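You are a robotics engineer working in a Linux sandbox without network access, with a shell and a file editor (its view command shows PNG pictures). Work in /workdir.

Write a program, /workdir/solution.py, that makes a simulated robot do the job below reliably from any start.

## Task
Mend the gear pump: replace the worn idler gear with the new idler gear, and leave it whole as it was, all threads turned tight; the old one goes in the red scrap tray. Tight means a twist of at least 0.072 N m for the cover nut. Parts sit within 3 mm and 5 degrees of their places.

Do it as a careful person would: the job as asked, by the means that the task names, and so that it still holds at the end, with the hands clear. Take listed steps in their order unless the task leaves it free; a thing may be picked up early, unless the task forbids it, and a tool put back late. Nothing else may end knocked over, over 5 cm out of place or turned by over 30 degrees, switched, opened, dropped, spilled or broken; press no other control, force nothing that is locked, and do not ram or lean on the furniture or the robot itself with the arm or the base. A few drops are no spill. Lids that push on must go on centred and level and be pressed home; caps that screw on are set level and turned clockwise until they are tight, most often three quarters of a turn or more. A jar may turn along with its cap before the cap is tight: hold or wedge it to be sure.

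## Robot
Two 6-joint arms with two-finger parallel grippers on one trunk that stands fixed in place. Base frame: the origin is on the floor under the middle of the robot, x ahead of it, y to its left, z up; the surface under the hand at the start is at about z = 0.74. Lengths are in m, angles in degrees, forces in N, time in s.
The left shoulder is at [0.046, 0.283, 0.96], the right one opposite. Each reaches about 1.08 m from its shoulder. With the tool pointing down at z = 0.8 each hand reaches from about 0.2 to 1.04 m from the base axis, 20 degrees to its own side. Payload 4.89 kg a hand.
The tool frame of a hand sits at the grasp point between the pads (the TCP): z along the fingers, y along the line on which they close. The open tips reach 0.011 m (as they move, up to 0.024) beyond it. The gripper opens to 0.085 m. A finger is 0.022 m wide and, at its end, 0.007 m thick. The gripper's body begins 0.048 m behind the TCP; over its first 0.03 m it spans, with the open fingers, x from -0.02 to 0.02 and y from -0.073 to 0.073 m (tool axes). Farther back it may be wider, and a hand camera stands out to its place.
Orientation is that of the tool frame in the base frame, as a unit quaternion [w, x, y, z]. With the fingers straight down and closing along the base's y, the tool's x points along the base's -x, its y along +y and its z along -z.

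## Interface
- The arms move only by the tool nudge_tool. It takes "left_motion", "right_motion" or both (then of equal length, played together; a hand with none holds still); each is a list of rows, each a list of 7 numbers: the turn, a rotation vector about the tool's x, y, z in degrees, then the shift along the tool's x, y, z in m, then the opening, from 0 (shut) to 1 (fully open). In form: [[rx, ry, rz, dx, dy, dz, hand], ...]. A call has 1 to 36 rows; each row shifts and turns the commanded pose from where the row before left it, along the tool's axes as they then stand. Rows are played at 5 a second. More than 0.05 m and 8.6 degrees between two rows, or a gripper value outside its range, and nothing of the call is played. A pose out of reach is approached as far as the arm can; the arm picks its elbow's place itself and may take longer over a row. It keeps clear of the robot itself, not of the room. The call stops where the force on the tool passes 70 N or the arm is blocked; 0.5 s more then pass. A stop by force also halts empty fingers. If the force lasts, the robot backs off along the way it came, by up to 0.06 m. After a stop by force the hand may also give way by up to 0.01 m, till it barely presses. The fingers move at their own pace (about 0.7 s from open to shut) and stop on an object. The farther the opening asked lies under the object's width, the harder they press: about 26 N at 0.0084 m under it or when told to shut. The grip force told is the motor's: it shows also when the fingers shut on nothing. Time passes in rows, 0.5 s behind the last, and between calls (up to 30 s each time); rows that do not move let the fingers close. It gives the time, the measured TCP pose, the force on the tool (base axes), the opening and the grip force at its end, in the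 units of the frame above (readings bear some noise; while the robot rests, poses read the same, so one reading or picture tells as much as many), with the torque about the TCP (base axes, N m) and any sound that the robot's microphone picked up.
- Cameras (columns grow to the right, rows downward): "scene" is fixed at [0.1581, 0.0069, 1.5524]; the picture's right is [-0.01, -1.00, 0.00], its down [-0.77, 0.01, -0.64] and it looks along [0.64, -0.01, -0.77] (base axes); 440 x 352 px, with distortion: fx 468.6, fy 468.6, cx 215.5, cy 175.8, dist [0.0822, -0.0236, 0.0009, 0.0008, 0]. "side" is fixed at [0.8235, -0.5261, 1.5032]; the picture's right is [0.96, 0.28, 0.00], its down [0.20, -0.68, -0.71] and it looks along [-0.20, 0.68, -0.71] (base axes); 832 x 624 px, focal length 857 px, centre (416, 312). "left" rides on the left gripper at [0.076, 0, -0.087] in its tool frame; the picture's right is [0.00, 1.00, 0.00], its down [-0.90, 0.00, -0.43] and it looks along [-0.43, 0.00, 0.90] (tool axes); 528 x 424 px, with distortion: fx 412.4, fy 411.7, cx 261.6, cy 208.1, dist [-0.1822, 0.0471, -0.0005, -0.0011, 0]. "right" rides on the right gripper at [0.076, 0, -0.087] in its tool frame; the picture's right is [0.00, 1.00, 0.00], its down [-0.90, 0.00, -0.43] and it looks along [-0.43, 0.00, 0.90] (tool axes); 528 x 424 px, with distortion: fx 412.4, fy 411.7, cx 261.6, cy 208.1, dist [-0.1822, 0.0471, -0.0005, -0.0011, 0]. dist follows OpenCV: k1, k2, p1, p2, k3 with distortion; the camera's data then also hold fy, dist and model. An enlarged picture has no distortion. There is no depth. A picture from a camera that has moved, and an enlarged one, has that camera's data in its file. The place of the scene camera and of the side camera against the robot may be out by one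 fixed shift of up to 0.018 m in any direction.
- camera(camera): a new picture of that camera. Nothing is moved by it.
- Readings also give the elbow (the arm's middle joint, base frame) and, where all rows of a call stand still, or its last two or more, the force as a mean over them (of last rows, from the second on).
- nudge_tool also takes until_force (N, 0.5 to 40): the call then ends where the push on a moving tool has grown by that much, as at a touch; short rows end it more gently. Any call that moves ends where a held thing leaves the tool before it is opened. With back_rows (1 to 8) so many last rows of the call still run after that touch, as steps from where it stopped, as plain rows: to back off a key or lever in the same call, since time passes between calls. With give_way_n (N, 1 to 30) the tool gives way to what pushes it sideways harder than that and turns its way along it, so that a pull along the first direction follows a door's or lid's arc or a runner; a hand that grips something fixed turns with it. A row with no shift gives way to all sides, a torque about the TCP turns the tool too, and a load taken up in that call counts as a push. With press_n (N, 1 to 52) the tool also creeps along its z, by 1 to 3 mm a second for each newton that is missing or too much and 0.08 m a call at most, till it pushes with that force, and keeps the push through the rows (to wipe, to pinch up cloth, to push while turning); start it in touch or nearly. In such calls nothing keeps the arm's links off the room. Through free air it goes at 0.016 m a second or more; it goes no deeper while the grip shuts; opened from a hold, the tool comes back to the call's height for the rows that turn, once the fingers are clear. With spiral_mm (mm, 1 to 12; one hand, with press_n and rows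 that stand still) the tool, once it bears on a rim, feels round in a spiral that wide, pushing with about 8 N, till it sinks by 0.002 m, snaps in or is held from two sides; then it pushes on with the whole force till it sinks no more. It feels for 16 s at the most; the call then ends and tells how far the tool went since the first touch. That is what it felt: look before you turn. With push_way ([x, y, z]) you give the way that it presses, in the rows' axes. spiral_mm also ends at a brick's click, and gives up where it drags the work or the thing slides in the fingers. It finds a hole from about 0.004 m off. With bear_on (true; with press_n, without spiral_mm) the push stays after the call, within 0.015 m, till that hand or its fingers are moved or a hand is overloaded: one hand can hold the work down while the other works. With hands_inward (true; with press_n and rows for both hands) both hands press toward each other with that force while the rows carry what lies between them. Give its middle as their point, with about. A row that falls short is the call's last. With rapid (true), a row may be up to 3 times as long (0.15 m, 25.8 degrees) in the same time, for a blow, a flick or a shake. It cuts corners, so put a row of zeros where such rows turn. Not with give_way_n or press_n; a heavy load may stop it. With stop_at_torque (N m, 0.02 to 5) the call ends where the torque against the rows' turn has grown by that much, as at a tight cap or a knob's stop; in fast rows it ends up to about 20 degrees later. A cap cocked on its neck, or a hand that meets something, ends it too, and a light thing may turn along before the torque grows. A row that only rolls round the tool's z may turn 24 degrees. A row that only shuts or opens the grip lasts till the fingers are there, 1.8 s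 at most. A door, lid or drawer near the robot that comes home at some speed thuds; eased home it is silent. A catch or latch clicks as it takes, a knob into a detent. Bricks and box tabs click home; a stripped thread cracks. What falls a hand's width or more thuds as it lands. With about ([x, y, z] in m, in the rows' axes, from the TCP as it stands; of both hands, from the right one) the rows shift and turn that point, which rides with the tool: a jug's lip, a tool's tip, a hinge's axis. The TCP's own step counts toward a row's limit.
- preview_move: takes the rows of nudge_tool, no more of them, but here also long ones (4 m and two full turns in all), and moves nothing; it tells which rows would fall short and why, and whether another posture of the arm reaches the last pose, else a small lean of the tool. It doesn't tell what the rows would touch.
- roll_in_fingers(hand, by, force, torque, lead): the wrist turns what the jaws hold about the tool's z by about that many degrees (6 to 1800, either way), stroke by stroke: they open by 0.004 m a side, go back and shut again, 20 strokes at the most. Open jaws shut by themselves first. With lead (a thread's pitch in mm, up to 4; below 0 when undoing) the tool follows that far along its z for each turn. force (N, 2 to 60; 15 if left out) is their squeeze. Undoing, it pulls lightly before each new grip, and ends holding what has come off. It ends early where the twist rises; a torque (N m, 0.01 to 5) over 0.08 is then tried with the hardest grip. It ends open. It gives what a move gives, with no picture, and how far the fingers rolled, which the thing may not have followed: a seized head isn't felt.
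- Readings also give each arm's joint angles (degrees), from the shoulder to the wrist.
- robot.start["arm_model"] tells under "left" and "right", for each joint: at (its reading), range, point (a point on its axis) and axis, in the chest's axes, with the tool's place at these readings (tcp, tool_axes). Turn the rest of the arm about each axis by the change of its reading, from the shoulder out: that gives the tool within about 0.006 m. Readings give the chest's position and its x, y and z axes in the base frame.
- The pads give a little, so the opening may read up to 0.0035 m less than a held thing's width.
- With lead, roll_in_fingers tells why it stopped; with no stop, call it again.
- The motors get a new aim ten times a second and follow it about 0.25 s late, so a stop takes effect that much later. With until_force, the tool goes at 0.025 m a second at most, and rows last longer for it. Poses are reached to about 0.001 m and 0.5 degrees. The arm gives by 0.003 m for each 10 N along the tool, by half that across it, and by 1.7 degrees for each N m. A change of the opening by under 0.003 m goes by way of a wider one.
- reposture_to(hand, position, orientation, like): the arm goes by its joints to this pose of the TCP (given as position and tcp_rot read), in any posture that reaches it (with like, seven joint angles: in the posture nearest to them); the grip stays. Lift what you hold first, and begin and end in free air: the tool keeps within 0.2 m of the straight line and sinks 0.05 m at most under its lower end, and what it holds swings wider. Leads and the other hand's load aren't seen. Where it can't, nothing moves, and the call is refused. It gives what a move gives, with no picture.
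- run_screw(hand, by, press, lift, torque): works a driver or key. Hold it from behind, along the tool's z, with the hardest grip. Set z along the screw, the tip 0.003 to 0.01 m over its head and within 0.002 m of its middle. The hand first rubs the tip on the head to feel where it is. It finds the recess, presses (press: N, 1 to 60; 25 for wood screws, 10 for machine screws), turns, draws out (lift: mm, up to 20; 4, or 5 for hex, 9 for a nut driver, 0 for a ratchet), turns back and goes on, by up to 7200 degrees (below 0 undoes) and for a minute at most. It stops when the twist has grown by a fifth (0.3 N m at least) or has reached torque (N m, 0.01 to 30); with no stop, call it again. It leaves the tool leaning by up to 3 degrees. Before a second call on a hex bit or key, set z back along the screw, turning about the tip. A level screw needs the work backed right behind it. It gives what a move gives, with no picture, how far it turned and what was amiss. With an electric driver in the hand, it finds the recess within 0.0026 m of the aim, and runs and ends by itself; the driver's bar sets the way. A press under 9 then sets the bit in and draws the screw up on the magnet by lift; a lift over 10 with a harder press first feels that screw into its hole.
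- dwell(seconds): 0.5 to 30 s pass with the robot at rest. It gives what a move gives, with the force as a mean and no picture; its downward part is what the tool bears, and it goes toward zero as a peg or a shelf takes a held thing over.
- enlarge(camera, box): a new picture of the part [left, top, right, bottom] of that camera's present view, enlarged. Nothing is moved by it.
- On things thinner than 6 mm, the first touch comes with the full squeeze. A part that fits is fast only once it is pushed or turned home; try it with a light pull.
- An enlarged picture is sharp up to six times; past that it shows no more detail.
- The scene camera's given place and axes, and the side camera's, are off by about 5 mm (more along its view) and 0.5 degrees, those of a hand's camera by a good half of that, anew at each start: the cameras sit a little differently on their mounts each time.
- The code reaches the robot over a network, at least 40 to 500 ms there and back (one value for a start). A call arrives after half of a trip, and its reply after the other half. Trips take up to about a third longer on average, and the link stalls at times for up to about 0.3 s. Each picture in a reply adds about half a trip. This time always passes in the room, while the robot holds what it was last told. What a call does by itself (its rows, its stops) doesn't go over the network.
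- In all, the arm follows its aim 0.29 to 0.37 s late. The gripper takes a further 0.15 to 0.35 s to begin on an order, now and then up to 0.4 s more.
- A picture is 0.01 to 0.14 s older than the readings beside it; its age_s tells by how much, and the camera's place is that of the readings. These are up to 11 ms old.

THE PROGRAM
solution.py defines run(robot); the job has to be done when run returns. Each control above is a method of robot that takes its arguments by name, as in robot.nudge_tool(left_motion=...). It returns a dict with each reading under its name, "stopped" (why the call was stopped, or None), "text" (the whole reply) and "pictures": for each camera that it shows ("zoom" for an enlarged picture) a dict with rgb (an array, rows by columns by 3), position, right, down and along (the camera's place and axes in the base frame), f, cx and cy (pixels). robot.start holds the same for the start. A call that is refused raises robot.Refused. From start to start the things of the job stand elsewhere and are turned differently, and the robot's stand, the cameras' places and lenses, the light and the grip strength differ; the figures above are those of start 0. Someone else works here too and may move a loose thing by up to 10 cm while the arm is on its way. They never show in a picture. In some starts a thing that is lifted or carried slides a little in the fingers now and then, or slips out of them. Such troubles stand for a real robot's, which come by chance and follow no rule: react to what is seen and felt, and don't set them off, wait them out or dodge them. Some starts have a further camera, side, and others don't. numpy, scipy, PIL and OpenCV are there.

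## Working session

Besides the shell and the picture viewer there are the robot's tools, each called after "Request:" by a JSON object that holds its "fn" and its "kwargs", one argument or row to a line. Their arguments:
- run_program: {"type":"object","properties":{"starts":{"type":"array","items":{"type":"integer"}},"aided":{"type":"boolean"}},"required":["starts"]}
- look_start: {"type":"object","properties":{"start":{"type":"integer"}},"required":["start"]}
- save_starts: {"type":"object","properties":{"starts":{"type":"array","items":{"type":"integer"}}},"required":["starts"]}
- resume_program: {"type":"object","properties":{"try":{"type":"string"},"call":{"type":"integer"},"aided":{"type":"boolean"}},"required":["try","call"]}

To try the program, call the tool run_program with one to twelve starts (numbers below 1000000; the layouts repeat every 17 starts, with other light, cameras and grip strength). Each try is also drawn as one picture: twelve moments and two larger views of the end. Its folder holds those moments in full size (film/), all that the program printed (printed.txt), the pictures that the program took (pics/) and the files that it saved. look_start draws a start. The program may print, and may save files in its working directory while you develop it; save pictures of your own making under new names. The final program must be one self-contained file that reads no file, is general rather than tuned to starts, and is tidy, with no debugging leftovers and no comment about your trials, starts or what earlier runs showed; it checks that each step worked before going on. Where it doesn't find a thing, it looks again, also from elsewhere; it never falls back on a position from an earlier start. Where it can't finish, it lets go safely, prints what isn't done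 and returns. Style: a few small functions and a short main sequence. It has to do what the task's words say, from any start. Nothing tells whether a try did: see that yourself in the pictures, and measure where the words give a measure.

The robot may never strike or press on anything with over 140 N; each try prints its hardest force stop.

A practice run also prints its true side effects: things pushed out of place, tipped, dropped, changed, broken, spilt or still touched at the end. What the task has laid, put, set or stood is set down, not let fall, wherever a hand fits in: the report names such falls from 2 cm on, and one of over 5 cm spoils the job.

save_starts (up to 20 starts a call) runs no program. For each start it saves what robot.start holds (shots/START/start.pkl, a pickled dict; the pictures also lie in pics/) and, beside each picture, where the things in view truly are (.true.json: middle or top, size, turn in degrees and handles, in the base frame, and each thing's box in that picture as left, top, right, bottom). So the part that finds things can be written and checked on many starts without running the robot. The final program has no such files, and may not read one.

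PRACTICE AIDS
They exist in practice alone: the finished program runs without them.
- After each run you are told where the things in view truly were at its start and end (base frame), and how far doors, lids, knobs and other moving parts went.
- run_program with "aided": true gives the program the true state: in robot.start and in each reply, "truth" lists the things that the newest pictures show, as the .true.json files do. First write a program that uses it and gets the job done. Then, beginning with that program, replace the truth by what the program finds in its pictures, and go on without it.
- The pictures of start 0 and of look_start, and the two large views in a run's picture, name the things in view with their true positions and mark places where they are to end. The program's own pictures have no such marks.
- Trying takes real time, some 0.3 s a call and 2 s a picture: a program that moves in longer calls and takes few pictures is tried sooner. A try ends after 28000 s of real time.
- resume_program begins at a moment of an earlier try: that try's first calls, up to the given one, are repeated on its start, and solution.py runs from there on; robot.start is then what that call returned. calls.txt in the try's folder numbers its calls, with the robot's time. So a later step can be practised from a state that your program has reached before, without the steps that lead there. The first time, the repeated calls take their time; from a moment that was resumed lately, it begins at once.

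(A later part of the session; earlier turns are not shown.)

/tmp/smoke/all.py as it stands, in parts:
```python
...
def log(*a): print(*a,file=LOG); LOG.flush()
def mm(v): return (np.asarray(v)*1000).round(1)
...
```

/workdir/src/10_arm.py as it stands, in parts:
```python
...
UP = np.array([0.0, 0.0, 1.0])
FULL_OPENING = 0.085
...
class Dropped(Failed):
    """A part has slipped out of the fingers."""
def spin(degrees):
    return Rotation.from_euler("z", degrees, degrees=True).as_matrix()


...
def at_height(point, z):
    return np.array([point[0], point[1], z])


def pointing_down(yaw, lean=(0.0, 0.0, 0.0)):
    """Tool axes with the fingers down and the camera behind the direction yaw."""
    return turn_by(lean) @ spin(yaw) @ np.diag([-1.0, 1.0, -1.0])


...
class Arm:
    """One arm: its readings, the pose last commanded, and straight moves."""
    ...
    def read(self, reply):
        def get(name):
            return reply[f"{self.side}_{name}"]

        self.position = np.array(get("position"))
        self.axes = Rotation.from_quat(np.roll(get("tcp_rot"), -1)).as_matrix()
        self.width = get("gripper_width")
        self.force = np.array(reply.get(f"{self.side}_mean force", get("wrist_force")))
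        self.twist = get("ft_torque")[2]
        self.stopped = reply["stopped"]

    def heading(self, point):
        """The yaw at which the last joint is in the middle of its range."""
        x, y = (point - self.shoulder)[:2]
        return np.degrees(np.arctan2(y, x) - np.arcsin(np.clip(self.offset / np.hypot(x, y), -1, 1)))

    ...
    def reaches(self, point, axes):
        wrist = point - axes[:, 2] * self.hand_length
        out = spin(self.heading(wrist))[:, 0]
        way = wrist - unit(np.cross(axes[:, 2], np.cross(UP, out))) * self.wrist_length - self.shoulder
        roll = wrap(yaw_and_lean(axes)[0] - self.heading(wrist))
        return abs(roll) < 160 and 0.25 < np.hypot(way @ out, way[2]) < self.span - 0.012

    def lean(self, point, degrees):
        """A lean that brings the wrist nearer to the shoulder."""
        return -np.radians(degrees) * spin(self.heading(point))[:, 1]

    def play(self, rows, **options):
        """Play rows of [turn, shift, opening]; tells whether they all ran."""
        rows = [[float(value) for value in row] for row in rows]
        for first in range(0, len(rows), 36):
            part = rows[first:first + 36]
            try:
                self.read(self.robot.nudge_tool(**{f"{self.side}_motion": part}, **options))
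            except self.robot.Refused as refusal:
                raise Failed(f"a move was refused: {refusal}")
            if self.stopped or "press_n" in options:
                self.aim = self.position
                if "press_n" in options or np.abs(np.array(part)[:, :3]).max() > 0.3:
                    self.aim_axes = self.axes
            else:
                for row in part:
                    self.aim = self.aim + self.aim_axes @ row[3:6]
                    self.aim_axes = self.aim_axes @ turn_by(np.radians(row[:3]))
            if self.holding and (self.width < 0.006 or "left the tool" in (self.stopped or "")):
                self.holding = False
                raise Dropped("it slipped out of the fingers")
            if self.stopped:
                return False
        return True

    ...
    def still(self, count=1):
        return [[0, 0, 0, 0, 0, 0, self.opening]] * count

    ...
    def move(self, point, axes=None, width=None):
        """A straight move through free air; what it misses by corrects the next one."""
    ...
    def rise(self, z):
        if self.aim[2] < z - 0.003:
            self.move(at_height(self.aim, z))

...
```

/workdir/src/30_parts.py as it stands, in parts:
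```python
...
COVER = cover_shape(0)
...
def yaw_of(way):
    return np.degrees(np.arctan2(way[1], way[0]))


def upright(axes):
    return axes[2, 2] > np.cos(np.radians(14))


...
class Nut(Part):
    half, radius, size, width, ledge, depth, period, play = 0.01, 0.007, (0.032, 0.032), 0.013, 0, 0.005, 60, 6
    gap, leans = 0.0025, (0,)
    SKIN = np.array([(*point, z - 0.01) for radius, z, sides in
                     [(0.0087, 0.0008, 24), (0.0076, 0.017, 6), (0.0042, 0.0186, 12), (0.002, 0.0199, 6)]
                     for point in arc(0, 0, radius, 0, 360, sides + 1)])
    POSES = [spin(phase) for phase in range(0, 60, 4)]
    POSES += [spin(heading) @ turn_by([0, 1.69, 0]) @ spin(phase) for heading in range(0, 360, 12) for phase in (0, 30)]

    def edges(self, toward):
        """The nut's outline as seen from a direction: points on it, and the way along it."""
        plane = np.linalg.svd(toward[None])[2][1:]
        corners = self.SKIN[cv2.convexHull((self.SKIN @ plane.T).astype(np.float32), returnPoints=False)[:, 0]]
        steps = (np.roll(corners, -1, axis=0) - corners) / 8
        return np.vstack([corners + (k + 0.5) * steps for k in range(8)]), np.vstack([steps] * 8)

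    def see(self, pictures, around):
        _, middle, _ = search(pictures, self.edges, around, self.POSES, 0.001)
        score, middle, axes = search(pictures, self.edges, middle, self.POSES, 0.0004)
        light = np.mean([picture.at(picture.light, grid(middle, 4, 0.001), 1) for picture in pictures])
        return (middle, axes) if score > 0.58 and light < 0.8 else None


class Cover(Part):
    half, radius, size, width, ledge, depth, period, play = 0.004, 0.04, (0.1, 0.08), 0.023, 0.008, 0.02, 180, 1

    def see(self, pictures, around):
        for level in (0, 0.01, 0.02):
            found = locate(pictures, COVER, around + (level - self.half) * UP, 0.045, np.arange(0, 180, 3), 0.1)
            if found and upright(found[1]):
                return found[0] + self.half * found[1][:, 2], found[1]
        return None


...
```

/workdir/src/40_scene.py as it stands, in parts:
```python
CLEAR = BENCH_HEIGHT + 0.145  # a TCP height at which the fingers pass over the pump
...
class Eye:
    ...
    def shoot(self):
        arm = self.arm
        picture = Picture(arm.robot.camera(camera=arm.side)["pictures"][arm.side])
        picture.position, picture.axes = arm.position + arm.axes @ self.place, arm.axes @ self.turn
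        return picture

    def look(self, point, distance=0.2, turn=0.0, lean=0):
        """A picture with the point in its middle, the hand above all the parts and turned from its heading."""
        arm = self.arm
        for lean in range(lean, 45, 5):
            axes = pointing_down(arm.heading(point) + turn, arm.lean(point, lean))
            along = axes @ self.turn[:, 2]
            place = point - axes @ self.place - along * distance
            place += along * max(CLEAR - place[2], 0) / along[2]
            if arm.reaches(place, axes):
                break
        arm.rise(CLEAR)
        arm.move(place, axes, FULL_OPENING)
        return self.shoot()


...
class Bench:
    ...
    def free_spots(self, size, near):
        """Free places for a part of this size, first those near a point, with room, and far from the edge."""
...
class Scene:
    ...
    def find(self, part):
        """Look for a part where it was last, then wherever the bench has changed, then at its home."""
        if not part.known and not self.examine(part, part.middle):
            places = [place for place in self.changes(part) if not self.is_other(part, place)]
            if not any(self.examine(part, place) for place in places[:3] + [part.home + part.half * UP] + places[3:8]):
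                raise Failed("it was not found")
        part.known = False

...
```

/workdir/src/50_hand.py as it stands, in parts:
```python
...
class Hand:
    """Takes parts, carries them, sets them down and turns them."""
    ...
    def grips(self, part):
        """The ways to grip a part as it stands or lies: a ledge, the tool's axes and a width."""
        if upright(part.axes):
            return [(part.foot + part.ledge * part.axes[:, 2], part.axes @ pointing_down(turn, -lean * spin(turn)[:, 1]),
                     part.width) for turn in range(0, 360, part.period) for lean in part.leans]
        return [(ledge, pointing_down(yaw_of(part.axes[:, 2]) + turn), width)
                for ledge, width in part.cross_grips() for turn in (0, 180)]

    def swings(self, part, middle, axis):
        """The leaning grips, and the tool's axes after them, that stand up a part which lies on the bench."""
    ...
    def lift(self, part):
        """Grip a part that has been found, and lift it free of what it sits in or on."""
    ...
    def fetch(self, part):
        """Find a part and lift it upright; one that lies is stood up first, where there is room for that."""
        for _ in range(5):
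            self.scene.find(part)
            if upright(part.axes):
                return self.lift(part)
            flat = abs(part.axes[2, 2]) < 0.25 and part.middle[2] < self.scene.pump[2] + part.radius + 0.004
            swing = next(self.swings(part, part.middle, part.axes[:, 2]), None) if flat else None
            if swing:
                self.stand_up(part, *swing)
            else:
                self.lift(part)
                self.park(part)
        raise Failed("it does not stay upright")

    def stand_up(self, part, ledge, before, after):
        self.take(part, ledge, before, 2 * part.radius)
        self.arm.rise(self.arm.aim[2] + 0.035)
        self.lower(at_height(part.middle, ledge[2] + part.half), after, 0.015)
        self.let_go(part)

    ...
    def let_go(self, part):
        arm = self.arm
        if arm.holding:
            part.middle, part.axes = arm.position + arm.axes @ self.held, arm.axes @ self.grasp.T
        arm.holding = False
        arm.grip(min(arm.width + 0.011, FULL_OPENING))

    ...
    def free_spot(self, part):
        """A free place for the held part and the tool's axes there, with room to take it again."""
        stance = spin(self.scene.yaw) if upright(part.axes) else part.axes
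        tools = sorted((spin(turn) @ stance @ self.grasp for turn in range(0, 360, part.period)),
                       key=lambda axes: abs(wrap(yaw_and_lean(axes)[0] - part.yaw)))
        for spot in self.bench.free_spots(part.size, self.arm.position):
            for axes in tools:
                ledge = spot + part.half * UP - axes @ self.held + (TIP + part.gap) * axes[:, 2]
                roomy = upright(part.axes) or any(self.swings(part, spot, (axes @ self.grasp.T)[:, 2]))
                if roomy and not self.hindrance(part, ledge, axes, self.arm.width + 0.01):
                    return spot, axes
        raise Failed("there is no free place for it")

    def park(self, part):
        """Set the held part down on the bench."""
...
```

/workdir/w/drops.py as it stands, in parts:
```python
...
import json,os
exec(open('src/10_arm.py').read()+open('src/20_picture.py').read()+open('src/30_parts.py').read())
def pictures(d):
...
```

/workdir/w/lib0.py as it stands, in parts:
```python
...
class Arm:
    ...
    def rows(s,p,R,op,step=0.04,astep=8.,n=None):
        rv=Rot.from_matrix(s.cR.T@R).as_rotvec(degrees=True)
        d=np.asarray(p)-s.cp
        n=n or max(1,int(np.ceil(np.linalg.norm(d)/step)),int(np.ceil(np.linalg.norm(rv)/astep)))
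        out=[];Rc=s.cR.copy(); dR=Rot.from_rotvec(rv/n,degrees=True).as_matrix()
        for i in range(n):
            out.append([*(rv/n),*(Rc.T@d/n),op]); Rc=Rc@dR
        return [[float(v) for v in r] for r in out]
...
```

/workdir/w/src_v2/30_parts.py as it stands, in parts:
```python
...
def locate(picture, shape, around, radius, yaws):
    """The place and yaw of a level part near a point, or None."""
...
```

```bash
cd /workdir && awk '/>> take_off the cover/,/>> identify/' runs/017_start45/log.txt | cut -c1-190 | head -60
```

```text
>> take_off the cover
  > take the cover [620.2 512.  825.5] <0 0> 0.023
      #140 t=379.2 n=5 p=[503.8 595.3 884.5] yaw=-180.0 lean=[ 0.2 -0.1] w=24.5 g=0.1 F=[-0.4, -0.36, 0.48] T=0.02  
      #141 t=383.3 n=14 p=[620.4 512.6 884.8] yaw=0.1 lean=[ 0.  -0.1] w=32.5 g=0.0 F=[1.15, -0.48, 0.05] T=0.02  
      #142 t=384.7 n=3 p=[620.2 512.6 884.7] yaw=0.1 lean=[ 0.  -0.1] w=32.5 g=0.0 F=[-0.1, 0.11, 0.2] T=0.03  
      #143 t=386.2 n=3 p=[620.2 512.6 884.7] yaw=0.1 lean=[ 0.  -0.1] w=32.5 g=0.0 F=[-0.27, 0.06, 0.04] T=0.0  
      #144 t=387.6 n=3 p=[620.2 511.6 884.5] yaw=0.1 lean=[ 0.  -0.1] w=32.5 g=0.1 F=[-0.16, -0.31, 0.11] T=-0.04  
      #145 t=391.6 n=16 p=[620.3 511.5 849.1] yaw=0.1 lean=[ 0.  -0.1] w=32.5 g=0.1 F=[0.3, -0.2, 1.0] T=0.0 {'until_force': 3} 
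      #146 t=393.0 n=3 p=[620.2 512.2 850.3] yaw=0.1 lean=[ 0.  -0.1] w=32.5 g=0.0 F=[-0.37, 0.08, 0.08] T=0.0  
  > hold the cover <0 0> 0.023
      #147 t=394.6 n=1 p=[620.3 512.2 850.3] yaw=0.1 lean=[-0.2  0.5] w=22.7 g=36.0 F=[-0.25, -0.54, 0.19] T=-0.15  
  = held [-0.1 -0.  29. ]
      #148 t=396.9 n=7 p=[620.6 512.6 873.8] yaw=0.1 lean=[-0.1  0.5] w=8.5 g=2.2 F=[-0.7, -0.6, 0.1] T=0.03 {'until_force': 16} 
  > park the cover
  > carry the cover [472.2 680.  739.5] <0 0>
      #149 t=397.9 n=3 p=[620.5 512.7 873.7] yaw=0.1 lean=[-0.2  0.5] w=0.0 g=26.7 F=[0.4, -0.6, -0.1] T=0.0  ['stopped in row 2 (left hand): the held thing left the tool']
!!! 397.9 ['stopped in row 2 (left hand): the held thing left the tool']
PRINT take_off, the cover: it slipped out of the fingers
  > free the cover
  > let_go the cover
      #150 t=399.3 n=1 p=[620.4 512.5 874.2] yaw=0.1 lean=[-0.1  0.5] w=10.9 g=0.1 F=[-0.04, 0.12, 0.11] T=0.02  
>> take_off the cover
  > examine the cover [620.5 512.7 821.5]
      #151 t=400.7 n=3 p=[620.5 511.6 885.7] yaw=0.1 lean=[-0.1  0.5] w=10.9 g=0.2 F=[-0.31, -0.18, 0.19] T=0.0  
      #152 t=404.4 n=9 p=[623.8 520.7 917.7] yaw=-107.1 lean=[-0.1  0.2] w=85.3 g=0.1 F=[0.52, -0.12, 0.09] T=0.03  
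      #153 picture 8
      #154 t=407.4 n=9 p=[612.5 510.6 918.4] yaw=23.0 lean=[-0.   0.1] w=85.3 g=0.0 F=[-0.18, -0.19, 0.23] T=0.04  
      #155 picture 9
  = examined True mine [620.1 512.  821.7] tilt 0 yaw 0 | pump cover est-true [ 0.1  0.  -5.3] yaw 0.0 tilt 0
  > take the cover [620.1 512.  825.7] <0 0> 0.023
      #156 t=410.9 n=5 p=[620.  511.9 885. ] yaw=-0.2 lean=[-0.  -0.2] w=31.8 g=0.1 F=[-0.12, -0.19, 0.21] T=-0.01  
      #157 t=412.3 n=3 p=[620.1 511.8 884.1] yaw=-0.1 lean=[-0.1 -0.1] w=31.8 g=0.1 F=[-0.19, 0.22, 0.04] T=0.05  
      #158 t=416.1 n=16 p=[619.9 512.1 849.3] yaw=-0.1 lean=[-0.  -0.1] w=31.8 g=0.0 F=[0.2, -0.7, 1.1] T=0.01 {'until_force': 3} 
      #159 t=417.5 n=3 p=[620.1 512.  850.3] yaw=-0.1 lean=[-0.1 -0.1] w=31.8 g=0.1 F=[-0.02, 0.01, -0.38] T=-0.01  
  > hold the cover <0 0> 0.023
      #160 t=418.9 n=1 p=[620.2 511.9 850.4] yaw=0.3 lean=[ 0.3 -0.1] w=22.7 g=35.8 F=[0.13, 0.07, 0.3] T=-0.08  
  = held [ 0.1 -0.  28.9]
      #161 t=421.2 n=7 p=[620.1 512.  874. ] yaw=0.3 lean=[ 0.3 -0.1] w=22.7 g=36.0 F=[-0.3, -0.1, -4.7] T=0.01 {'until_force': 16} 
  > park the cover
  > carry the cover [836.2 608.  739.5] <0 0>
      #162 t=422.7 n=3 p=[620.  511.7 888.3] yaw=0.3 lean=[0.3 0. ] w=22.7 g=35.5 F=[-0.23, -0.18, -4.27] T=0.0  
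      #163 t=425.1 n=8 p=[837.4 608.4 886.5] yaw=-0.1 lean=[-0.2  0. ] w=22.7 g=35.8 F=[0.56, -0.23, -4.64] T=-0.02  
  > set_down the cover [836.2 608.  739.5] <0 0>
  > lower [836.2 608.  743.5] <0 0> 0.045
      #164 t=426.8 n=4 p=[835.8 608.2 817.9] yaw=0.5 lean=[0.2 0.2] w=22.7 g=35.9 F=[0.18, 0.4, -5.37] T=-0.03  
      #165 t=428.2 n=3 p=[835.9 608.5 817.8] yaw=-0.1 lean=[-0.2  0.2] w=22.7 g=35.8 F=[0.0, 0.06, -4.75] T=-0.03  
      #166 t=429.6 n=3 p=[835.7 607.1 818. ] yaw=-0.1 lean=[ 0.2 -0.1] w=22.7 g=35.8 F=[-0.14, -0.28, -4.58] T=0.0  
      #167 t=431.1 n=3 p=[836.5 608.6 817.3] yaw=-0.1 lean=[ 0.2 -0.1] w=22.7 g=35.6 F=[0.11, -0.37, -4.81] T=0.02  
      #168 t=435.9 n=23 p=[837.  608.5 772.3] yaw=-0.1 lean=[ 0.2 -0.1] w=22.7 g=35.5 F=[-0.4, 0.0, -0.6] T=-0.02 {'until_force': 6} 
  = bore at -0.2
  > let_go the cover
      #169 t=437.5 n=1 p=[836.  608.2 772.7] yaw=-0.1 lean=[ 0.2 -0.2] w=33.5 g=0.0 F=[0.07, -0.16, -0.7] T=0.02  
>> identify the worn gear
```

```bash
cd /workdir && cp -r src w/src_v3 && python3 - <<'EOF'
def sub(f,a,b):
    s=open(f).read(); assert s.count(a)==1,(f,a,s.count(a)); open(f,'w').write(s.replace(a,b))
A='src/10_arm.py'; P='src/30_parts.py'; S='src/40_scene.py'; H='src/50_hand.py'; J='src/60_job.py'
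sub(A,'''        self.stopped = reply["stopped"]
''','''        self.stopped = "at the end of its reach" if "out of reach" in reply["text"] else reply["stopped"]
''')
sub(A,'''abs(roll) < 160 and 0.25 < np.hypot''','''abs(roll) < 160 and way @ out > 0.07 and 0.19 < np.hypot''')
sub(A,'''                if "press_n" in options or np.abs(np.array(part)[:, :3]).max() > 0.3:''','''                if "press_n" in options or np.abs(np.array(part)[:, :3]).max() > 0.3 or "reach" in self.stopped:''')
sub(S,'''        for lean in range(lean, 45, 5):
            axes = pointing_down(arm.heading(point) + turn, arm.lean(point, lean))
''','''        for further in sorted(range(-25, 45, 5), key=abs):
            axes = pointing_down(arm.heading(point) + turn, arm.lean(point, lean + further))
''')
sub(S,'''            if arm.reaches(place, axes):
                break
        arm.rise(CLEAR)
        arm.move(place, axes, FULL_OPENING)
        return self.shoot()''','''            if arm.reaches(place, axes):
                arm.rise(CLEAR)
                arm.move(place, axes, FULL_OPENING)
                break
        return self.shoot()''')
sub(P,"gap, leans = 0.0025, (0,)","gap, leans = 0.0025, (0, 0.25, 0.5)")
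sub(P,"0.023, 0.008, 0.02, 180, 1","0.023, 0.008, 0.02, 360, 1")
sub(P,'''        for level in (0, 0.01, 0.02):
            found = locate(pictures, COVER, around + (level - self.half) * UP, 0.045, np.arange(0, 180, 3), 0.1)''','''        yaws = yaw_of(self.axes[:, 0]) + np.arange(-90, 90, 3)
        for level in (0, 0.01, 0.02):
            found = locate(pictures, COVER, around + (level - self.half) * UP, 0.045, yaws, 0.1)''')
sub(H,"part.width) for turn in range(0, 360, part.period) for lean in part.leans]","part.width) for turn in range(0, 360, min(part.period, 180)) for lean in part.leans]")
sub(H,'''        """Find a part and lift it upright; one that lies is stood up first, where there is room for that."""
        for _ in range(5):
            self.scene.find(part)
            if upright(part.axes):
                return self.lift(part)
            flat = abs(part.axes[2, 2]) < 0.25 and part.middle[2] < self.scene.pump[2] + part.radius + 0.004
            swing = next(self.swings(part, part.middle, part.axes[:, 2]), None) if flat else None
            if swing:
                self.stand_up(part, *swing)
            else:
                self.lift(part)
                self.park(part)
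''','''        """Find a part and lift it upright, a nut with the fingers along it; it is set down anew till that can be done."""
        for _ in range(5):
            self.scene.find(part)
            flat = abs(part.axes[2, 2]) < 0.25 and part.middle[2] < self.scene.pump[2] + part.radius + 0.004
            swing = next(self.swings(part, part.middle, part.axes[:, 2]), None) if flat else None
            if swing:
                self.stand_up(part, *swing)
                continue
            self.lift(part)
            if upright(part.axes) and (self.grasp[2, 2] < -0.999 or not isinstance(part, Nut)):
                return
            self.park(part)
''')
sub(H,'''        for spot in self.bench.free_spots(part.size, self.arm.position):
            for axes in tools:
''','''        for spot in self.bench.free_spots(part.size, self.arm.position):
            for axes in tools * self.arm.reaches(at_height(spot, CLEAR + 0.08), pointing_down(self.arm.heading(spot))):
''')
EOF
cat > w/prov.py <<'EOF'


# ---------------- provoked drops (not part of the final program) ----------------
CHANCE={'take_off':{Nut:0.3,Cover:0.4},'scrap':{Gear:0.5},'put_in':{Gear:0.7,Cover:0.4},'screw_on':{Nut:0.35}}
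QUICK=True
PLAN={'when':None}; RNG=[]
_insist=insist
def insist(hand,step,part):
    if not RNG: RNG.append(np.random.default_rng(int(hand.arm.robot.start['pictures']['scene']['rgb'].sum())))
    rng=RNG[0]; PLAN.update(step=step.__name__,part=part,hand=hand,when=None)
    if rng.random()<CHANCE.get(step.__name__,{}).get(type(part),0): PLAN['when']=rng.choice(['rise','across','across','down'])
    return _insist(hand,step,part)
_play=Arm.play
def play(self,rows,**options):
    f=sys._getframe(1); names=[]
    while f: names.append(f.f_code.co_name); f=f.f_back
    phase='rise' if 'carry' in names and 'rise' in names else 'across' if 'carry' in names else 'down' if 'lower' in names and 'feel' in names else None
    if self.holding and phase and phase==PLAN['when']:
        PLAN['when']=None; rng=RNG[0]; n=max(len(rows)-2,1) if phase!='down' else max(len(rows)//2-2,1)
        k=int(rng.integers(n)); w=(self.width+0.012)/FULL_OPENING; self.holding=False
        more=[list(r[:6])+[w] for r in rows[k:k+2]] if phase!='down' else []
        _play(self,[list(r) for r in rows[:k]]+more+[[0]*6+[w]]*3); _play(self,self.still())
        log('!!! provoked drop',PLAN['step'],PLAN['part'].name,phase,mm((self.position-PLAN['hand'].scene.pump)@spin(PLAN['hand'].scene.yaw)))
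        raise Dropped('it slipped out of the fingers')
    return _play(self,rows,**options)
Arm.play=play
class Enough(Exception): pass
if QUICK:
    _regrip=Hand.regrip
    def regrip(self,nut,*a):
        if PLAN['step']=='screw_on' and sys._getframe(1).f_code.co_name=='screw_on': raise Enough()
        return _regrip(self,nut,*a)
    Hand.regrip=regrip
    _screw_on=screw_on
    def screw_on(hand,nut):
        try: _screw_on(hand,nut)
        except Enough: hand.let_go(nut)
EOF
python3 w/smoke.py 0; python3 w/smoke.py 5; grep -n 'tools \*' src/50_hand.py
```

```text
p(hand, part)
  File "/tmp/smoke/all.py", line 1163, in new
    out=old(*a,**k)
  File "/tmp/smoke/all.py", line 1019, in take_off
    hand.park(part)
    ~~~~~~~~~^^^^^^
  File "/tmp/smoke/all.py", line 1163, in new
    out=old(*a,**k)
  File "/tmp/smoke/all.py", line 958, in park
    spot, axes = self.free_spot(part)
                 ~~~~~~~~~~~~~~^^^^^^
  File "/tmp/smoke/all.py", line 948, in free_spot
    for axes in tools * self.arm.reaches(at_height(spot, CLEAR + 0.08), pointing_down(self.arm.heading(spot))):
                ~~~~~~^~~~~~~~~~~~~~~~~~~~~~~~~~~~~~~~~~~~~~~~~~~~~~~~~~~~~~~~~~~~~~~~~~~~~~~~~~~~~~~~~~~~~~~~
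TypeError: can't multiply sequence by non-int of type 'numpy.bool'

ended at 75.50000000000007 s, calls 37
cpu 2.5197107791900635
p(hand, part)
  File "/tmp/smoke/all.py", line 1163, in new
    out=old(*a,**k)
  File "/tmp/smoke/all.py", line 1019, in take_off
    hand.park(part)
    ~~~~~~~~~^^^^^^
  File "/tmp/smoke/all.py", line 1163, in new
    out=old(*a,**k)
  File "/tmp/smoke/all.py", line 958, in park
    spot, axes = self.free_spot(part)
                 ~~~~~~~~~~~~~~^^^^^^
  File "/tmp/smoke/all.py", line 948, in free_spot
    for axes in tools * self.arm.reaches(at_height(spot, CLEAR + 0.08), pointing_down(self.arm.heading(spot))):
                ~~~~~~^~~~~~~~~~~~~~~~~~~~~~~~~~~~~~~~~~~~~~~~~~~~~~~~~~~~~~~~~~~~~~~~~~~~~~~~~~~~~~~~~~~~~~~~
TypeError: can't multiply sequence by non-int of type 'numpy.bool'

ended at 77.10000000000007 s, calls 37
cpu 2.502798318862915
144:            for axes in tools * self.arm.reaches(at_height(spot, CLEAR + 0.08), pointing_down(self.arm.heading(spot))):
```

```bash
cd /workdir && cat > w/sub.py <<'EOF'
def sub(f,a,b):
    s=open(f).read(); assert s.count(a)==1,(f,a,s.count(a)); open(f,'w').write(s.replace(a,b))
A='src/10_arm.py'; I='src/20_picture.py'; P='src/30_parts.py'; S='src/40_scene.py'; H='src/50_hand.py'; J='src/60_job.py'
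EOF
python3 - <<'EOF'
exec(open('w/sub.py').read())
sub(A,'''                self.aim = self.position
                if "press_n" in options or np.abs(np.array(part)[:, :3]).max() > 0.3 or "reach" in self.stopped:
                    self.aim_axes = self.axes
''','''                self.aim, self.aim_axes = self.position, self.aim_axes if "until_force" in options else self.axes
''')
sub(H,'''            for axes in tools * self.arm.reaches(at_height(spot, CLEAR + 0.08), pointing_down(self.arm.heading(spot))):
''','''            if not self.arm.reaches(at_height(spot, CLEAR + 0.08), pointing_down(self.arm.heading(spot))):
                continue
            for axes in tools:
''')
EOF
for n in 0 5 9 14; do python3 w/smoke.py $n | tr '\n' ' '; grep -A1 'park the cover' /tmp/smoke/log.txt | tail -1; done; cat src/*.py w/dbg.py w/prov.py > solution.py; python3 -c "import solution"
```

```text
new gear est-true [-0.6 -0.9 -0.5] The pump is mended. ended at 827.5000000000061 s, calls 351 cpu 5.033215761184692   > carry the cover [ 878.4 -244.9  739.5] <-45 0>
new gear est-true [ 0.  -1.2 -0.2] The pump is mended. ended at 821.7000000000063 s, calls 351 cpu 4.968598127365112   > carry the cover [482.  403.8 739.8] <-0 0>
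new gear est-true [ 0.1 -1.  -0.6] The pump is mended. ended at 819.7000000000061 s, calls 351 cpu 5.25743293762207   > carry the cover [790.1 342.  739.4] <0 0>
new gear est-true [ 0.1 -1.1  0. ] The pump is mended. ended at 817.9000000000059 s, calls 351 cpu 6.218853712081909   > carry the cover [908.1 363.9 740. ] <-0 0>
```

Request:
{"fn": "run_program", "kwargs": {
  "starts": [46,47,48,49,50,51,53,54,56,59,60,61],
  "aided": true
}}

```text
start 46: the program ran to its end; ended at 1003 s after 442 calls; force stops 0; side effects: none; picture: runs/020_start46/film.png
truly, at the start (base frame, m): new idler gear middle [0.812, 0.427, 0.79], turned 23.0 degrees; pump cover middle [0.62, 0.362, 0.827], turned 0.0 degrees; cover nut middle [0.58, 0.332, 0.836], turned 0.0 degrees; cover nut middle [0.58, 0.392, 0.836], turned 0.0 degrees; cover nut middle [0.66, 0.332, 0.836], turned 0.0 degrees; cover nut middle [0.66, 0.392, 0.836], turned 0.0 degrees; scrap top [0.45, 0.382, 0.744], turned 6.0 degrees; red scrap tray middle [0.45, 0.382, 0.755], turned 6.0 degrees
truly, at the end (base frame, m): new idler gear middle [0.636, 0.362, 0.804], turned 18.0 degrees; pump cover middle [0.62, 0.362, 0.827], turned 0.0 degrees; cover nut middle [0.58, 0.332, 0.841], turned 125.0 degrees; cover nut middle [0.58, 0.392, 0.841], turned -48.0 degrees; cover nut middle [0.66, 0.332, 0.841], turned 4.0 degrees; cover nut middle [0.66, 0.392, 0.841], turned 10.0 degrees; worn idler gear middle [0.449, 0.387, 0.77], turned 17.0 degrees; scrap top [0.45, 0.382, 0.744], turned 6.0 degrees; red scrap tray middle [0.45, 0.382, 0.755], turned 6.0 degrees
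take_off, nut 3: it slipped out of the fingers
take_off, the cover: it slipped out of the fingers
put_in, the new gear: it slipped out of the fingers
screw_on, nut 4: it slipped out of the fingers
screw_on, nut 2: it slipped out of the fingers
screw_on, nut 1: it slipped out of the fingers
The pump is mended.
ended at 1002.6 s, calls 442

start 47: the program ran to its end; ended at 1089 s after 442 calls; force stops 0; side effects: none; picture: runs/020_start47/film.png
truly, at the start (base frame, m): new idler gear middle [0.785, 0.492, 0.79], turned -5.0 degrees; pump cover middle [0.62, 0.462, 0.827], turned 0.0 degrees; cover nut middle [0.58, 0.432, 0.836], turned 0.0 degrees; cover nut middle [0.58, 0.492, 0.836], turned 0.0 degrees; cover nut middle [0.66, 0.432, 0.836], turned 0.0 degrees; cover nut middle [0.66, 0.492, 0.836], turned 0.0 degrees; scrap top [0.411, 0.469, 0.744], turned -8.0 degrees; red scrap tray middle [0.411, 0.469, 0.755], turned -8.0 degrees; leaflet middle [0.603, 0.768, 0.873], turned -5.0 degrees
truly, at the end (base frame, m): new idler gear middle [0.636, 0.462, 0.804], turned 53.0 degrees; pump cover middle [0.62, 0.462, 0.827], turned 0.0 degrees; cover nut middle [0.58, 0.432, 0.841], turned -104.0 degrees; cover nut middle [0.58, 0.492, 0.841], turned -37.0 degrees; cover nut middle [0.66, 0.432, 0.841], turned -46.0 degrees; cover nut middle [0.66, 0.492, 0.841], turned -41.0 degrees; worn idler gear middle [0.411, 0.472, 0.77], turned 18.0 degrees; scrap top [0.411, 0.469, 0.744], turned -8.0 degrees; red scrap tray middle [0.411, 0.469, 0.755], turned -8.0 degrees; leaflet middle [0.603, 0.768, 0.873], turned -5.0 degrees
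take_off, the cover: it slipped out of the fingers
put_in, the new gear: it slipped out of the fingers
put_in, the cover: the fingers did not shut on it
put_in, the cover: it slipped out of the fingers
screw_on, nut 4: it slipped out of the fingers
The pump is mended.
ended at 1088.7 s, calls 442

start 48: the program ran to its end; ended at 1177 s after 465 calls; force stops 0; side effects: none; picture: runs/020_start48/film.png
truly, at the start (base frame, m): new idler gear middle [0.768, 0.472, 0.79], turned -6.0 degrees; pump cover middle [0.62, 0.412, 0.827], turned 0.0 degrees; cover nut middle [0.58, 0.382, 0.836], turned 0.0 degrees; cover nut middle [0.58, 0.442, 0.836], turned 0.0 degrees; cover nut middle [0.66, 0.382, 0.836], turned 0.0 degrees; cover nut middle [0.66, 0.442, 0.836], turned 0.0 degrees; scrap top [0.454, 0.399, 0.744], turned 0.0 degrees; leaflet middle [0.586, 0.664, 0.873], turned -9.0 degrees; red scrap tray middle [0.454, 0.399, 0.755], turned 0.0 degrees
truly, at the end (base frame, m): new idler gear middle [0.636, 0.412, 0.804], turned -55.0 degrees; pump cover middle [0.62, 0.411, 0.827], turned 0.0 degrees; cover nut middle [0.58, 0.382, 0.841], turned -49.0 degrees; cover nut middle [0.58, 0.442, 0.841], turned 137.0 degrees; cover nut middle [0.66, 0.382, 0.841], turned -171.0 degrees; cover nut middle [0.66, 0.442, 0.841], turned 15.0 degrees; worn idler gear middle [0.362, 0.411, 0.761], turned 119.0 degrees; scrap top [0.358, 0.403, 0.744], turned -13.0 degrees; red scrap tray middle [0.358, 0.403, 0.755], turned -13.0 degrees; leaflet middle [0.586, 0.664, 0.873], turned -9.0 degrees
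take_off, nut 1: it slipped out of the fingers
take_off, nut 3: it slipped out of the fingers
take_off, the cover: it slipped out of the fingers
scrap, the worn gear: it slipped out of the fingers
scrap, the worn gear: the fingers did not come down round it
screw_on, nut 4: it slipped out of the fingers
screw_on, nut 3: it slipped out of the fingers
The pump is mended.
ended at 1176.9 s, calls 465

start 49: the program ran to its end; ended at 1908 s after 723 calls; force stops 6, the hardest at 106 N; side effects: none; picture: runs/020_start49/film.png
truly, at the start (base frame, m): new idler gear middle [0.763, 0.402, 0.79], turned -17.0 degrees; pump cover middle [0.57, 0.412, 0.827], turned 0.0 degrees; cover nut middle [0.53, 0.382, 0.836], turned 0.0 degrees; cover nut middle [0.53, 0.442, 0.836], turned 0.0 degrees; cover nut middle [0.61, 0.382, 0.836], turned 0.0 degrees; cover nut middle [0.61, 0.442, 0.836], turned 0.0 degrees; scrap top [0.398, 0.412, 0.744], turned -9.0 degrees; leaflet middle [0.591, 0.646, 0.873], turned -3.0 degrees; red scrap tray middle [0.398, 0.412, 0.755], turned -9.0 degrees
truly, at the end (base frame, m): drive gear middle [0.555, 0.412, 0.795], turned 0.0 degrees; new idler gear middle [0.75, 0.403, 0.802], turned -16.0 degrees; pump cover middle [0.77, 0.308, 0.749], turned 0.0 degrees; cover nut middle [0.518, 0.312, 0.75], turned 150.0 degrees; cover nut middle [0.695, 0.345, 0.75], turned -150.0 degrees; cover nut middle [0.702, 0.452, 0.75], turned -150.0 degrees; cover nut middle [0.87, 0.48, 0.75], turned 89.0 degrees; worn idler gear middle [0.394, 0.418, 0.77], turned 17.0 degrees; scrap top [0.398, 0.412, 0.744], turned -9.0 degrees; leaflet middle [0.845, 0.686, 0.873], turned -21.0 degrees; gear block middle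 [0.82, 0.385, 0.758], turned -17.0 degrees
take_off, nut 1: it slipped out of the fingers
take_off, nut 4: it slipped out of the fingers
put_in, the new gear: it slipped out of the fingers
put_in, the new gear: the arm was stopped in row 13 (left hand): the force on the tool passed its limit at 76 N (the readings are from after the stop); the commanded pose is now the measured one
put_in, the new gear: the arm was stopped in row 13 (left hand): the force on the tool passed its limit at 106 N (the readings are from after the stop); the commanded pose is now the measured one
put_in, the new gear: the arm was stopped in row 13 (left hand): the force on the tool passed its limit at 76 N (the readings are from after the stop); the commanded pose is now the measured one
put_in, the new gear: the arm was stopped in row 19 (left hand): the force on the tool passed its limit at 97 N (the readings are from after the stop); the commanded pose is now the measured one
put_in, the new gear: it was not found
put_in, the new gear: the arm was stopped in row 18 (left hand): the force on the tool passed its limit at 70 N (the readings are from after the stop); the commanded pose is now the measured one
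put_in, the new gear: the arm was stopped in row 14 (left hand): the force on the tool passed its limit at 70 N (the readings are from after the stop); the commanded pose is now the measured one
Stopped: the new gear failed again and again. Not done: put_in, the new gear; put_in, the cover; screw_on, nut 4; screw_on, nut 3; screw_on, nut 2; screw_on, nut 1; scrap, the worn gear
ended at 1908.0 s, calls 723

start 50: the program ran to its end; ended at 1171 s after 548 calls; force stops 0; side effects: none; picture: runs/020_start50/film.png
truly, at the start (base frame, m): new idler gear middle [0.828, -0.121, 0.79], turned -78.0 degrees; pump cover middle [0.694, -0.041, 0.827], turned -45.0 degrees; cover nut middle [0.645, -0.034, 0.836], turned -45.0 degrees; cover nut middle [0.687, 0.009, 0.836], turned -45.0 degrees; cover nut middle [0.701, -0.09, 0.836], turned -45.0 degrees; cover nut middle [0.744, -0.048, 0.836], turned -45.0 degrees; scrap top [0.554, 0.081, 0.744], turned -28.0 degrees; red scrap tray middle [0.554, 0.081, 0.755], turned -28.0 degrees
truly, at the end (base frame, m): new idler gear middle [0.705, -0.052, 0.804], turned -136.0 degrees; pump cover middle [0.694, -0.041, 0.827], turned -45.0 degrees; cover nut middle [0.645, -0.034, 0.841], turned -38.0 degrees; cover nut middle [0.687, 0.009, 0.841], turned 25.0 degrees; cover nut middle [0.701, -0.09, 0.841], turned -44.0 degrees; cover nut middle [0.744, -0.048, 0.841], turned -41.0 degrees; worn idler gear middle [0.559, 0.086, 0.77], turned -27.0 degrees; scrap top [0.555, 0.081, 0.744], turned -27.0 degrees; red scrap tray middle [0.555, 0.081, 0.755], turned -27.0 degrees
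put_in, the new gear: it slipped out of the fingers
put_in, the cover: it slipped out of the fingers
screw_on, nut 4: it slipped out of the fingers
screw_on, nut 4: it was not found
The pump is mended.
ended at 1171.1 s, calls 548

start 51: the program ran to its end; ended at 1194 s after 514 calls; force stops 0; side effects: none; picture: runs/020_start51/film.png
truly, at the start (base frame, m): new idler gear middle [0.834, -0.089, 0.79], turned -29.0 degrees; pump cover middle [0.694, -0.041, 0.827], turned -45.0 degrees; cover nut middle [0.645, -0.034, 0.836], turned -45.0 degrees; cover nut middle [0.687, 0.008, 0.836], turned -45.0 degrees; cover nut middle [0.701, -0.091, 0.836], turned -45.0 degrees; cover nut middle [0.744, -0.048, 0.836], turned -45.0 degrees; scrap top [0.593, 0.112, 0.744], turned -72.0 degrees; red scrap tray middle [0.593, 0.112, 0.755], turned -72.0 degrees
truly, at the end (base frame, m): new idler gear middle [0.705, -0.052, 0.804], turned -62.0 degrees; pump cover middle [0.694, -0.04, 0.827], turned -45.0 degrees; cover nut middle [0.645, -0.034, 0.841], turned -66.0 degrees; cover nut middle [0.687, 0.008, 0.841], turned -36.0 degrees; cover nut middle [0.701, -0.091, 0.841], turned 136.0 degrees; cover nut middle [0.744, -0.048, 0.841], turned -41.0 degrees; worn idler gear middle [0.591, 0.113, 0.77], turned -33.0 degrees; scrap top [0.593, 0.112, 0.744], turned -72.0 degrees; red scrap tray middle [0.593, 0.112, 0.755], turned -72.0 degrees; leaflet middle [0.925, 0.156, 0.873], turned -47.0 degrees
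take_off, nut 3: it slipped out of the fingers
take_off, the cover: it slipped out of the fingers
scrap, the worn gear: it slipped out of the fingers
put_in, the new gear: it slipped out of the fingers
put_in, the new gear: the fingers did not shut on it
put_in, the new gear: it slipped out of the fingers
put_in, the new gear: the fingers did not shut on it
screw_on, nut 2: it slipped out of the fingers
screw_on, nut 1: it slipped out of the fingers
The pump is mended.
ended at 1194.4 s, calls 514

start 53: the program ran to its end; ended at 1220 s after 546 calls; force stops 0; side effects: none; picture: runs/020_start53/film.png
truly, at the start (base frame, m): new idler gear middle [0.643, 0.511, 0.79], turned -10.0 degrees; pump cover middle [0.62, 0.362, 0.827], turned 0.0 degrees; cover nut middle [0.58, 0.332, 0.836], turned 0.0 degrees; cover nut middle [0.58, 0.392, 0.836], turned 0.0 degrees; cover nut middle [0.66, 0.332, 0.836], turned 0.0 degrees; cover nut middle [0.66, 0.392, 0.836], turned 0.0 degrees; scrap top [0.463, 0.351, 0.744], turned -4.0 degrees; leaflet middle [0.655, 0.666, 0.873], turned 4.0 degrees; red scrap tray middle [0.463, 0.351, 0.755], turned -4.0 degrees
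truly, at the end (base frame, m): drive gear middle [0.604, 0.362, 0.795], turned 5.0 degrees; new idler gear middle [0.741, 0.215, 0.762], turned 25.0 degrees; pump cover middle [0.841, 0.362, 0.749], turned 0.0 degrees; cover nut middle [0.557, 0.474, 0.75], turned -150.0 degrees; cover nut middle [0.497, 0.478, 0.75], turned -90.0 degrees; cover nut middle [0.744, 0.326, 0.75], turned -92.0 degrees; cover nut middle [0.744, 0.406, 0.75], turned -30.0 degrees; worn idler gear middle [0.46, 0.359, 0.77], turned 13.0 degrees; scrap top [0.463, 0.351, 0.744], turned -4.0 degrees; gear block middle [0.702, 0.5, 0.758], turned -10.0 degrees; red scrap tray middle [0.463, 0.351, 0.755], turned -4.0 degrees; leaflet middle [0.655, 0.666, 0.873], turned 4.0 degrees
take_off, nut 1: it slipped out of the fingers
take_off, nut 3: it slipped out of the fingers
scrap, the worn gear: it slipped out of the fingers
put_in, the new gear: it slipped out of the fingers
put_in, the new gear: it does not stay upright
put_in, the new gear: it does not stay upright
put_in, the new gear: it found nothing to bear on
put_in, the new gear: it found nothing to bear on
put_in, the new gear: it found nothing to bear on
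put_in, the new gear: it found nothing to bear on
put_in, the new gear: it found nothing to bear on
Stopped: the new gear failed again and again. Not done: put_in, the new gear; put_in, the cover; screw_on, nut 4; screw_on, nut 3; screw_on, nut 2; screw_on, nut 1; scrap, the worn gear
withdrawing: it found nothing to bear on
ended at 1219.7 s, calls 546

start 54: the program ran to its end; ended at 925 s after 416 calls; force stops 0; side effects: none; picture: runs/020_start54/film.png
truly, at the start (base frame, m): new idler gear middle [0.715, 0.524, 0.79], turned -25.0 degrees; pump cover middle [0.57, 0.412, 0.827], turned 0.0 degrees; cover nut middle [0.53, 0.382, 0.836], turned 0.0 degrees; cover nut middle [0.53, 0.442, 0.836], turned 0.0 degrees; cover nut middle [0.61, 0.382, 0.836], turned 0.0 degrees; cover nut middle [0.61, 0.442, 0.836], turned 0.0 degrees; scrap top [0.409, 0.381, 0.744], turned 27.0 degrees; leaflet middle [0.532, 0.681, 0.873], turned 3.0 degrees; red scrap tray middle [0.409, 0.381, 0.755], turned 27.0 degrees
truly, at the end (base frame, m): new idler gear middle [0.586, 0.412, 0.804], turned -90.0 degrees; pump cover middle [0.57, 0.412, 0.827], turned 0.0 degrees; cover nut middle [0.53, 0.382, 0.841], turned -48.0 degrees; cover nut middle [0.53, 0.442, 0.841], turned -160.0 degrees; cover nut middle [0.61, 0.382, 0.841], turned -50.0 degrees; cover nut middle [0.61, 0.442, 0.841], turned -43.0 degrees; worn idler gear middle [0.396, 0.387, 0.77], turned 18.0 degrees; scrap top [0.409, 0.381, 0.744], turned 27.0 degrees; red scrap tray middle [0.409, 0.381, 0.755], turned 27.0 degrees; leaflet middle [0.532, 0.681, 0.873], turned 3.0 degrees
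take_off, nut 4: it slipped out of the fingers
put_in, the cover: it slipped out of the fingers
The pump is mended.
ended at 924.7 s, calls 416

start 56: the program ran to its end; ended at 1828 s after 825 calls; force stops 0; side effects: none; picture: runs/020_start56/film.png
truly, at the start (base frame, m): new idler gear middle [0.743, 0.468, 0.79], turned 4.0 degrees; pump cover middle [0.57, 0.512, 0.827], turned 0.0 degrees; cover nut middle [0.53, 0.482, 0.836], turned 0.0 degrees; cover nut middle [0.53, 0.542, 0.836], turned 0.0 degrees; cover nut middle [0.61, 0.482, 0.836], turned 0.0 degrees; cover nut middle [0.61, 0.542, 0.836], turned 0.0 degrees; scrap top [0.368, 0.516, 0.744], turned -13.0 degrees; red scrap tray middle [0.368, 0.516, 0.755], turned -13.0 degrees; leaflet middle [0.657, 0.747, 0.873], turned 5.0 degrees; gear block middle [0.803, 0.472, 0.758], turned 4.0 degrees
truly, at the end (base frame, m): new idler gear middle [0.586, 0.512, 0.804], turned 57.0 degrees; pump cover middle [0.57, 0.511, 0.827], turned 0.0 degrees; cover nut middle [0.53, 0.482, 0.841], turned 144.0 degrees; cover nut middle [0.53, 0.542, 0.841], turned -30.0 degrees; cover nut middle [0.61, 0.482, 0.841], turned 21.0 degrees; cover nut middle [0.61, 0.542, 0.842], turned -34.0 degrees; worn idler gear middle [0.365, 0.514, 0.762], turned -36.0 degrees; scrap top [0.367, 0.516, 0.744], turned -13.0 degrees; red scrap tray middle [0.367, 0.516, 0.755], turned -13.0 degrees; leaflet middle [0.657, 0.753, 0.873], turned 5.0 degrees
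take_off, nut 1: it slipped out of the fingers
take_off, nut 2: it slipped out of the fingers
take_off, nut 2: the fingers did not come down round it
take_off, nut 3: it slipped out of the fingers
take_off, nut 3: it slipped out of the fingers
take_off, nut 3: it slipped out of the fingers
take_off, nut 3: the fingers did not come down round it
take_off, nut 3: the fingers did not come down round it
take_off, nut 3: the fingers did not come down round it
take_off, nut 3: the fingers did not come down round it
take_off, the cover: it slipped out of the fingers
take_off, the cover: it slipped out of the fingers
scrap, the worn gear: it slipped out of the fingers
put_in, the new gear: it slipped out of the fingers
put_in, the cover: it slipped out of the fingers
The pump is mended.
ended at 1827.6 s, calls 825

start 59: the program ran to its end; ended at 2072 s after 741 calls; force stops 0; side effects: none; picture: runs/020_start59/film.png
truly, at the start (base frame, m): new idler gear middle [0.822, -0.097, 0.79], turned -64.0 degrees; pump cover middle [0.765, 0.03, 0.827], turned -45.0 degrees; cover nut middle [0.716, 0.037, 0.836], turned -45.0 degrees; cover nut middle [0.758, 0.079, 0.836], turned -45.0 degrees; cover nut middle [0.772, -0.02, 0.836], turned -45.0 degrees; cover nut middle [0.815, 0.023, 0.836], turned -45.0 degrees; scrap top [0.606, 0.157, 0.744], turned -45.0 degrees; red scrap tray middle [0.606, 0.157, 0.755], turned -45.0 degrees; gear block middle [0.848, -0.151, 0.758], turned -64.0 degrees
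truly, at the end (base frame, m): drive gear middle [0.754, 0.041, 0.795], turned -45.0 degrees; new idler gear middle [0.815, -0.082, 0.802], turned -59.0 degrees; pump cover middle [0.926, -0.29, 0.749], turned -45.0 degrees; cover nut middle [0.665, 0.086, 0.75], turned -15.0 degrees; cover nut middle [0.658, -0.002, 0.75], turned 164.0 degrees; cover nut middle [0.734, -0.079, 0.75], turned 165.0 degrees; cover nut middle [0.709, 0.13, 0.75], turned 45.0 degrees; worn idler gear middle [0.606, 0.167, 0.77], turned -28.0 degrees; scrap top [0.606, 0.157, 0.744], turned -45.0 degrees; red scrap tray middle [0.606, 0.157, 0.755], turned -45.0 degrees; gear block middle [0.848, -0.151, 0.758], turned -64.0 degrees
take_off, nut 4: it slipped out of the fingers
put_in, the new gear: it slipped out of the fingers
put_in, the new gear: it was not found
put_in, the new gear: it was not found
put_in, the new gear: it was not found
put_in, the new gear: it was not found
put_in, the new gear: it was not found
put_in, the new gear: it was not found
put_in, the new gear: it was not found
Stopped: the new gear failed again and again. Not done: put_in, the new gear; put_in, the cover; screw_on, nut 4; screw_on, nut 3; screw_on, nut 2; screw_on, nut 1; scrap, the worn gear
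ended at 2071.6 s, calls 741

start 60: the program ran to its end; ended at 632 s after 267 calls; force stops 0; side effects: none; picture: runs/020_start60/film.png
truly, at the start (base frame, m): new idler gear middle [0.726, 0.498, 0.79], turned -25.0 degrees; pump cover middle [0.57, 0.362, 0.827], turned 0.0 degrees; cover nut middle [0.53, 0.332, 0.836], turned 0.0 degrees; cover nut middle [0.53, 0.392, 0.836], turned 0.0 degrees; cover nut middle [0.61, 0.332, 0.836], turned 0.0 degrees; cover nut middle [0.61, 0.392, 0.836], turned 0.0 degrees; scrap top [0.39, 0.418, 0.744], turned 13.0 degrees; leaflet middle [0.517, 0.675, 0.873], turned -2.0 degrees; red scrap tray middle [0.39, 0.418, 0.755], turned 13.0 degrees
truly, at the end (base frame, m): drive gear middle [0.554, 0.362, 0.795], turned 0.0 degrees; new idler gear middle [0.726, 0.498, 0.79], turned -25.0 degrees; pump cover middle [0.722, 0.354, 0.752], turned -169.0 degrees; cover nut middle [0.454, 0.313, 0.75], turned -150.0 degrees; cover nut middle [0.522, 0.462, 0.75], turned 30.0 degrees; cover nut middle [0.727, 0.321, 0.75], turned -86.0 degrees; cover nut middle [0.698, 0.475, 0.75], turned 25.0 degrees; worn idler gear middle [0.586, 0.362, 0.804], turned 18.0 degrees; scrap top [0.39, 0.418, 0.744], turned 13.0 degrees; gear block middle [0.781, 0.473, 0.758], turned -26.0 degrees; leaflet middle [0.517, 0.675, 0.873], turned -2.0 degrees; red scrap tray middle [0.39, 0.418, 0.755], turned 13.0 degrees
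take_off, nut 1: it slipped out of the fingers
take_off, the cover: it slipped out of the fingers
take_off, the cover: the fingers did not shut on it
take_off, the cover: the fingers did not shut on it
take_off, the cover: the fingers did not shut on it
take_off, the cover: the fingers did not shut on it
take_off, the cover: the fingers did not shut on it
take_off, the cover: the fingers did not shut on it
take_off, the cover: the fingers did not shut on it
Stopped: the cover failed again and again. Not done: take_off, the cover; identify, the worn gear; scrap, the worn gear; put_in, the new gear; put_in, the cover; screw_on, nut 4; screw_on, nut 3; screw_on, nut 2; screw_on, nut 1; scrap, the worn gear
ended at 631.8 s, calls 267

start 61: the program ran to its end; ended at 674 s after 299 calls; force stops 0; side effects: none; picture: runs/020_start61/film.png
truly, at the start (base frame, m): new idler gear middle [0.922, -0.076, 0.79], turned -72.0 degrees; pump cover middle [0.694, -0.041, 0.827], turned -45.0 degrees; cover nut middle [0.645, -0.034, 0.836], turned -45.0 degrees; cover nut middle [0.687, 0.008, 0.836], turned -45.0 degrees; cover nut middle [0.701, -0.091, 0.836], turned -45.0 degrees; cover nut middle [0.744, -0.048, 0.836], turned -45.0 degrees; scrap top [0.633, 0.133, 0.744], turned -36.0 degrees; red scrap tray middle [0.633, 0.133, 0.755], turned -36.0 degrees; leaflet middle [0.898, 0.188, 0.873], turned -47.0 degrees
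truly, at the end (base frame, m): drive gear middle [0.683, -0.03, 0.795], turned -45.0 degrees; new idler gear middle [0.922, -0.076, 0.79], turned -72.0 degrees; pump cover middle [0.841, -0.197, 0.749], turned -45.0 degrees; cover nut middle [0.582, 0.019, 0.75], turned 45.0 degrees; cover nut middle [0.731, 0.083, 0.75], turned -15.0 degrees; cover nut middle [0.757, -0.151, 0.75], turned -135.0 degrees; cover nut middle [0.801, -0.109, 0.75], turned 44.0 degrees; worn idler gear middle [0.512, 0.05, 0.757], turned -43.0 degrees; scrap top [0.621, 0.142, 0.744], turned -35.0 degrees; red scrap tray middle [0.621, 0.142, 0.755], turned -35.0 degrees
take_off, nut 1: it slipped out of the fingers
take_off, nut 4: it slipped out of the fingers
scrap, the worn gear: it slipped out of the fingers
scrap, the worn gear: it found nothing to bear on
scrap, the worn gear: it found nothing to bear on
scrap, the worn gear: it found nothing to bear on
scrap, the worn gear: it found nothing to bear on
scrap, the worn gear: it found nothing to bear on
scrap, the worn gear: it found nothing to bear on
scrap, the worn gear: it found nothing to bear on
Stopped: the worn gear failed again and again. Not done: scrap, the worn gear; put_in, the new gear; put_in, the cover; screw_on, nut 4; screw_on, nut 3; screw_on, nut 2; screw_on, nut 1; scrap, the worn gear
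withdrawing: it found nothing to bear on
ended at 673.5 s, calls 299
```

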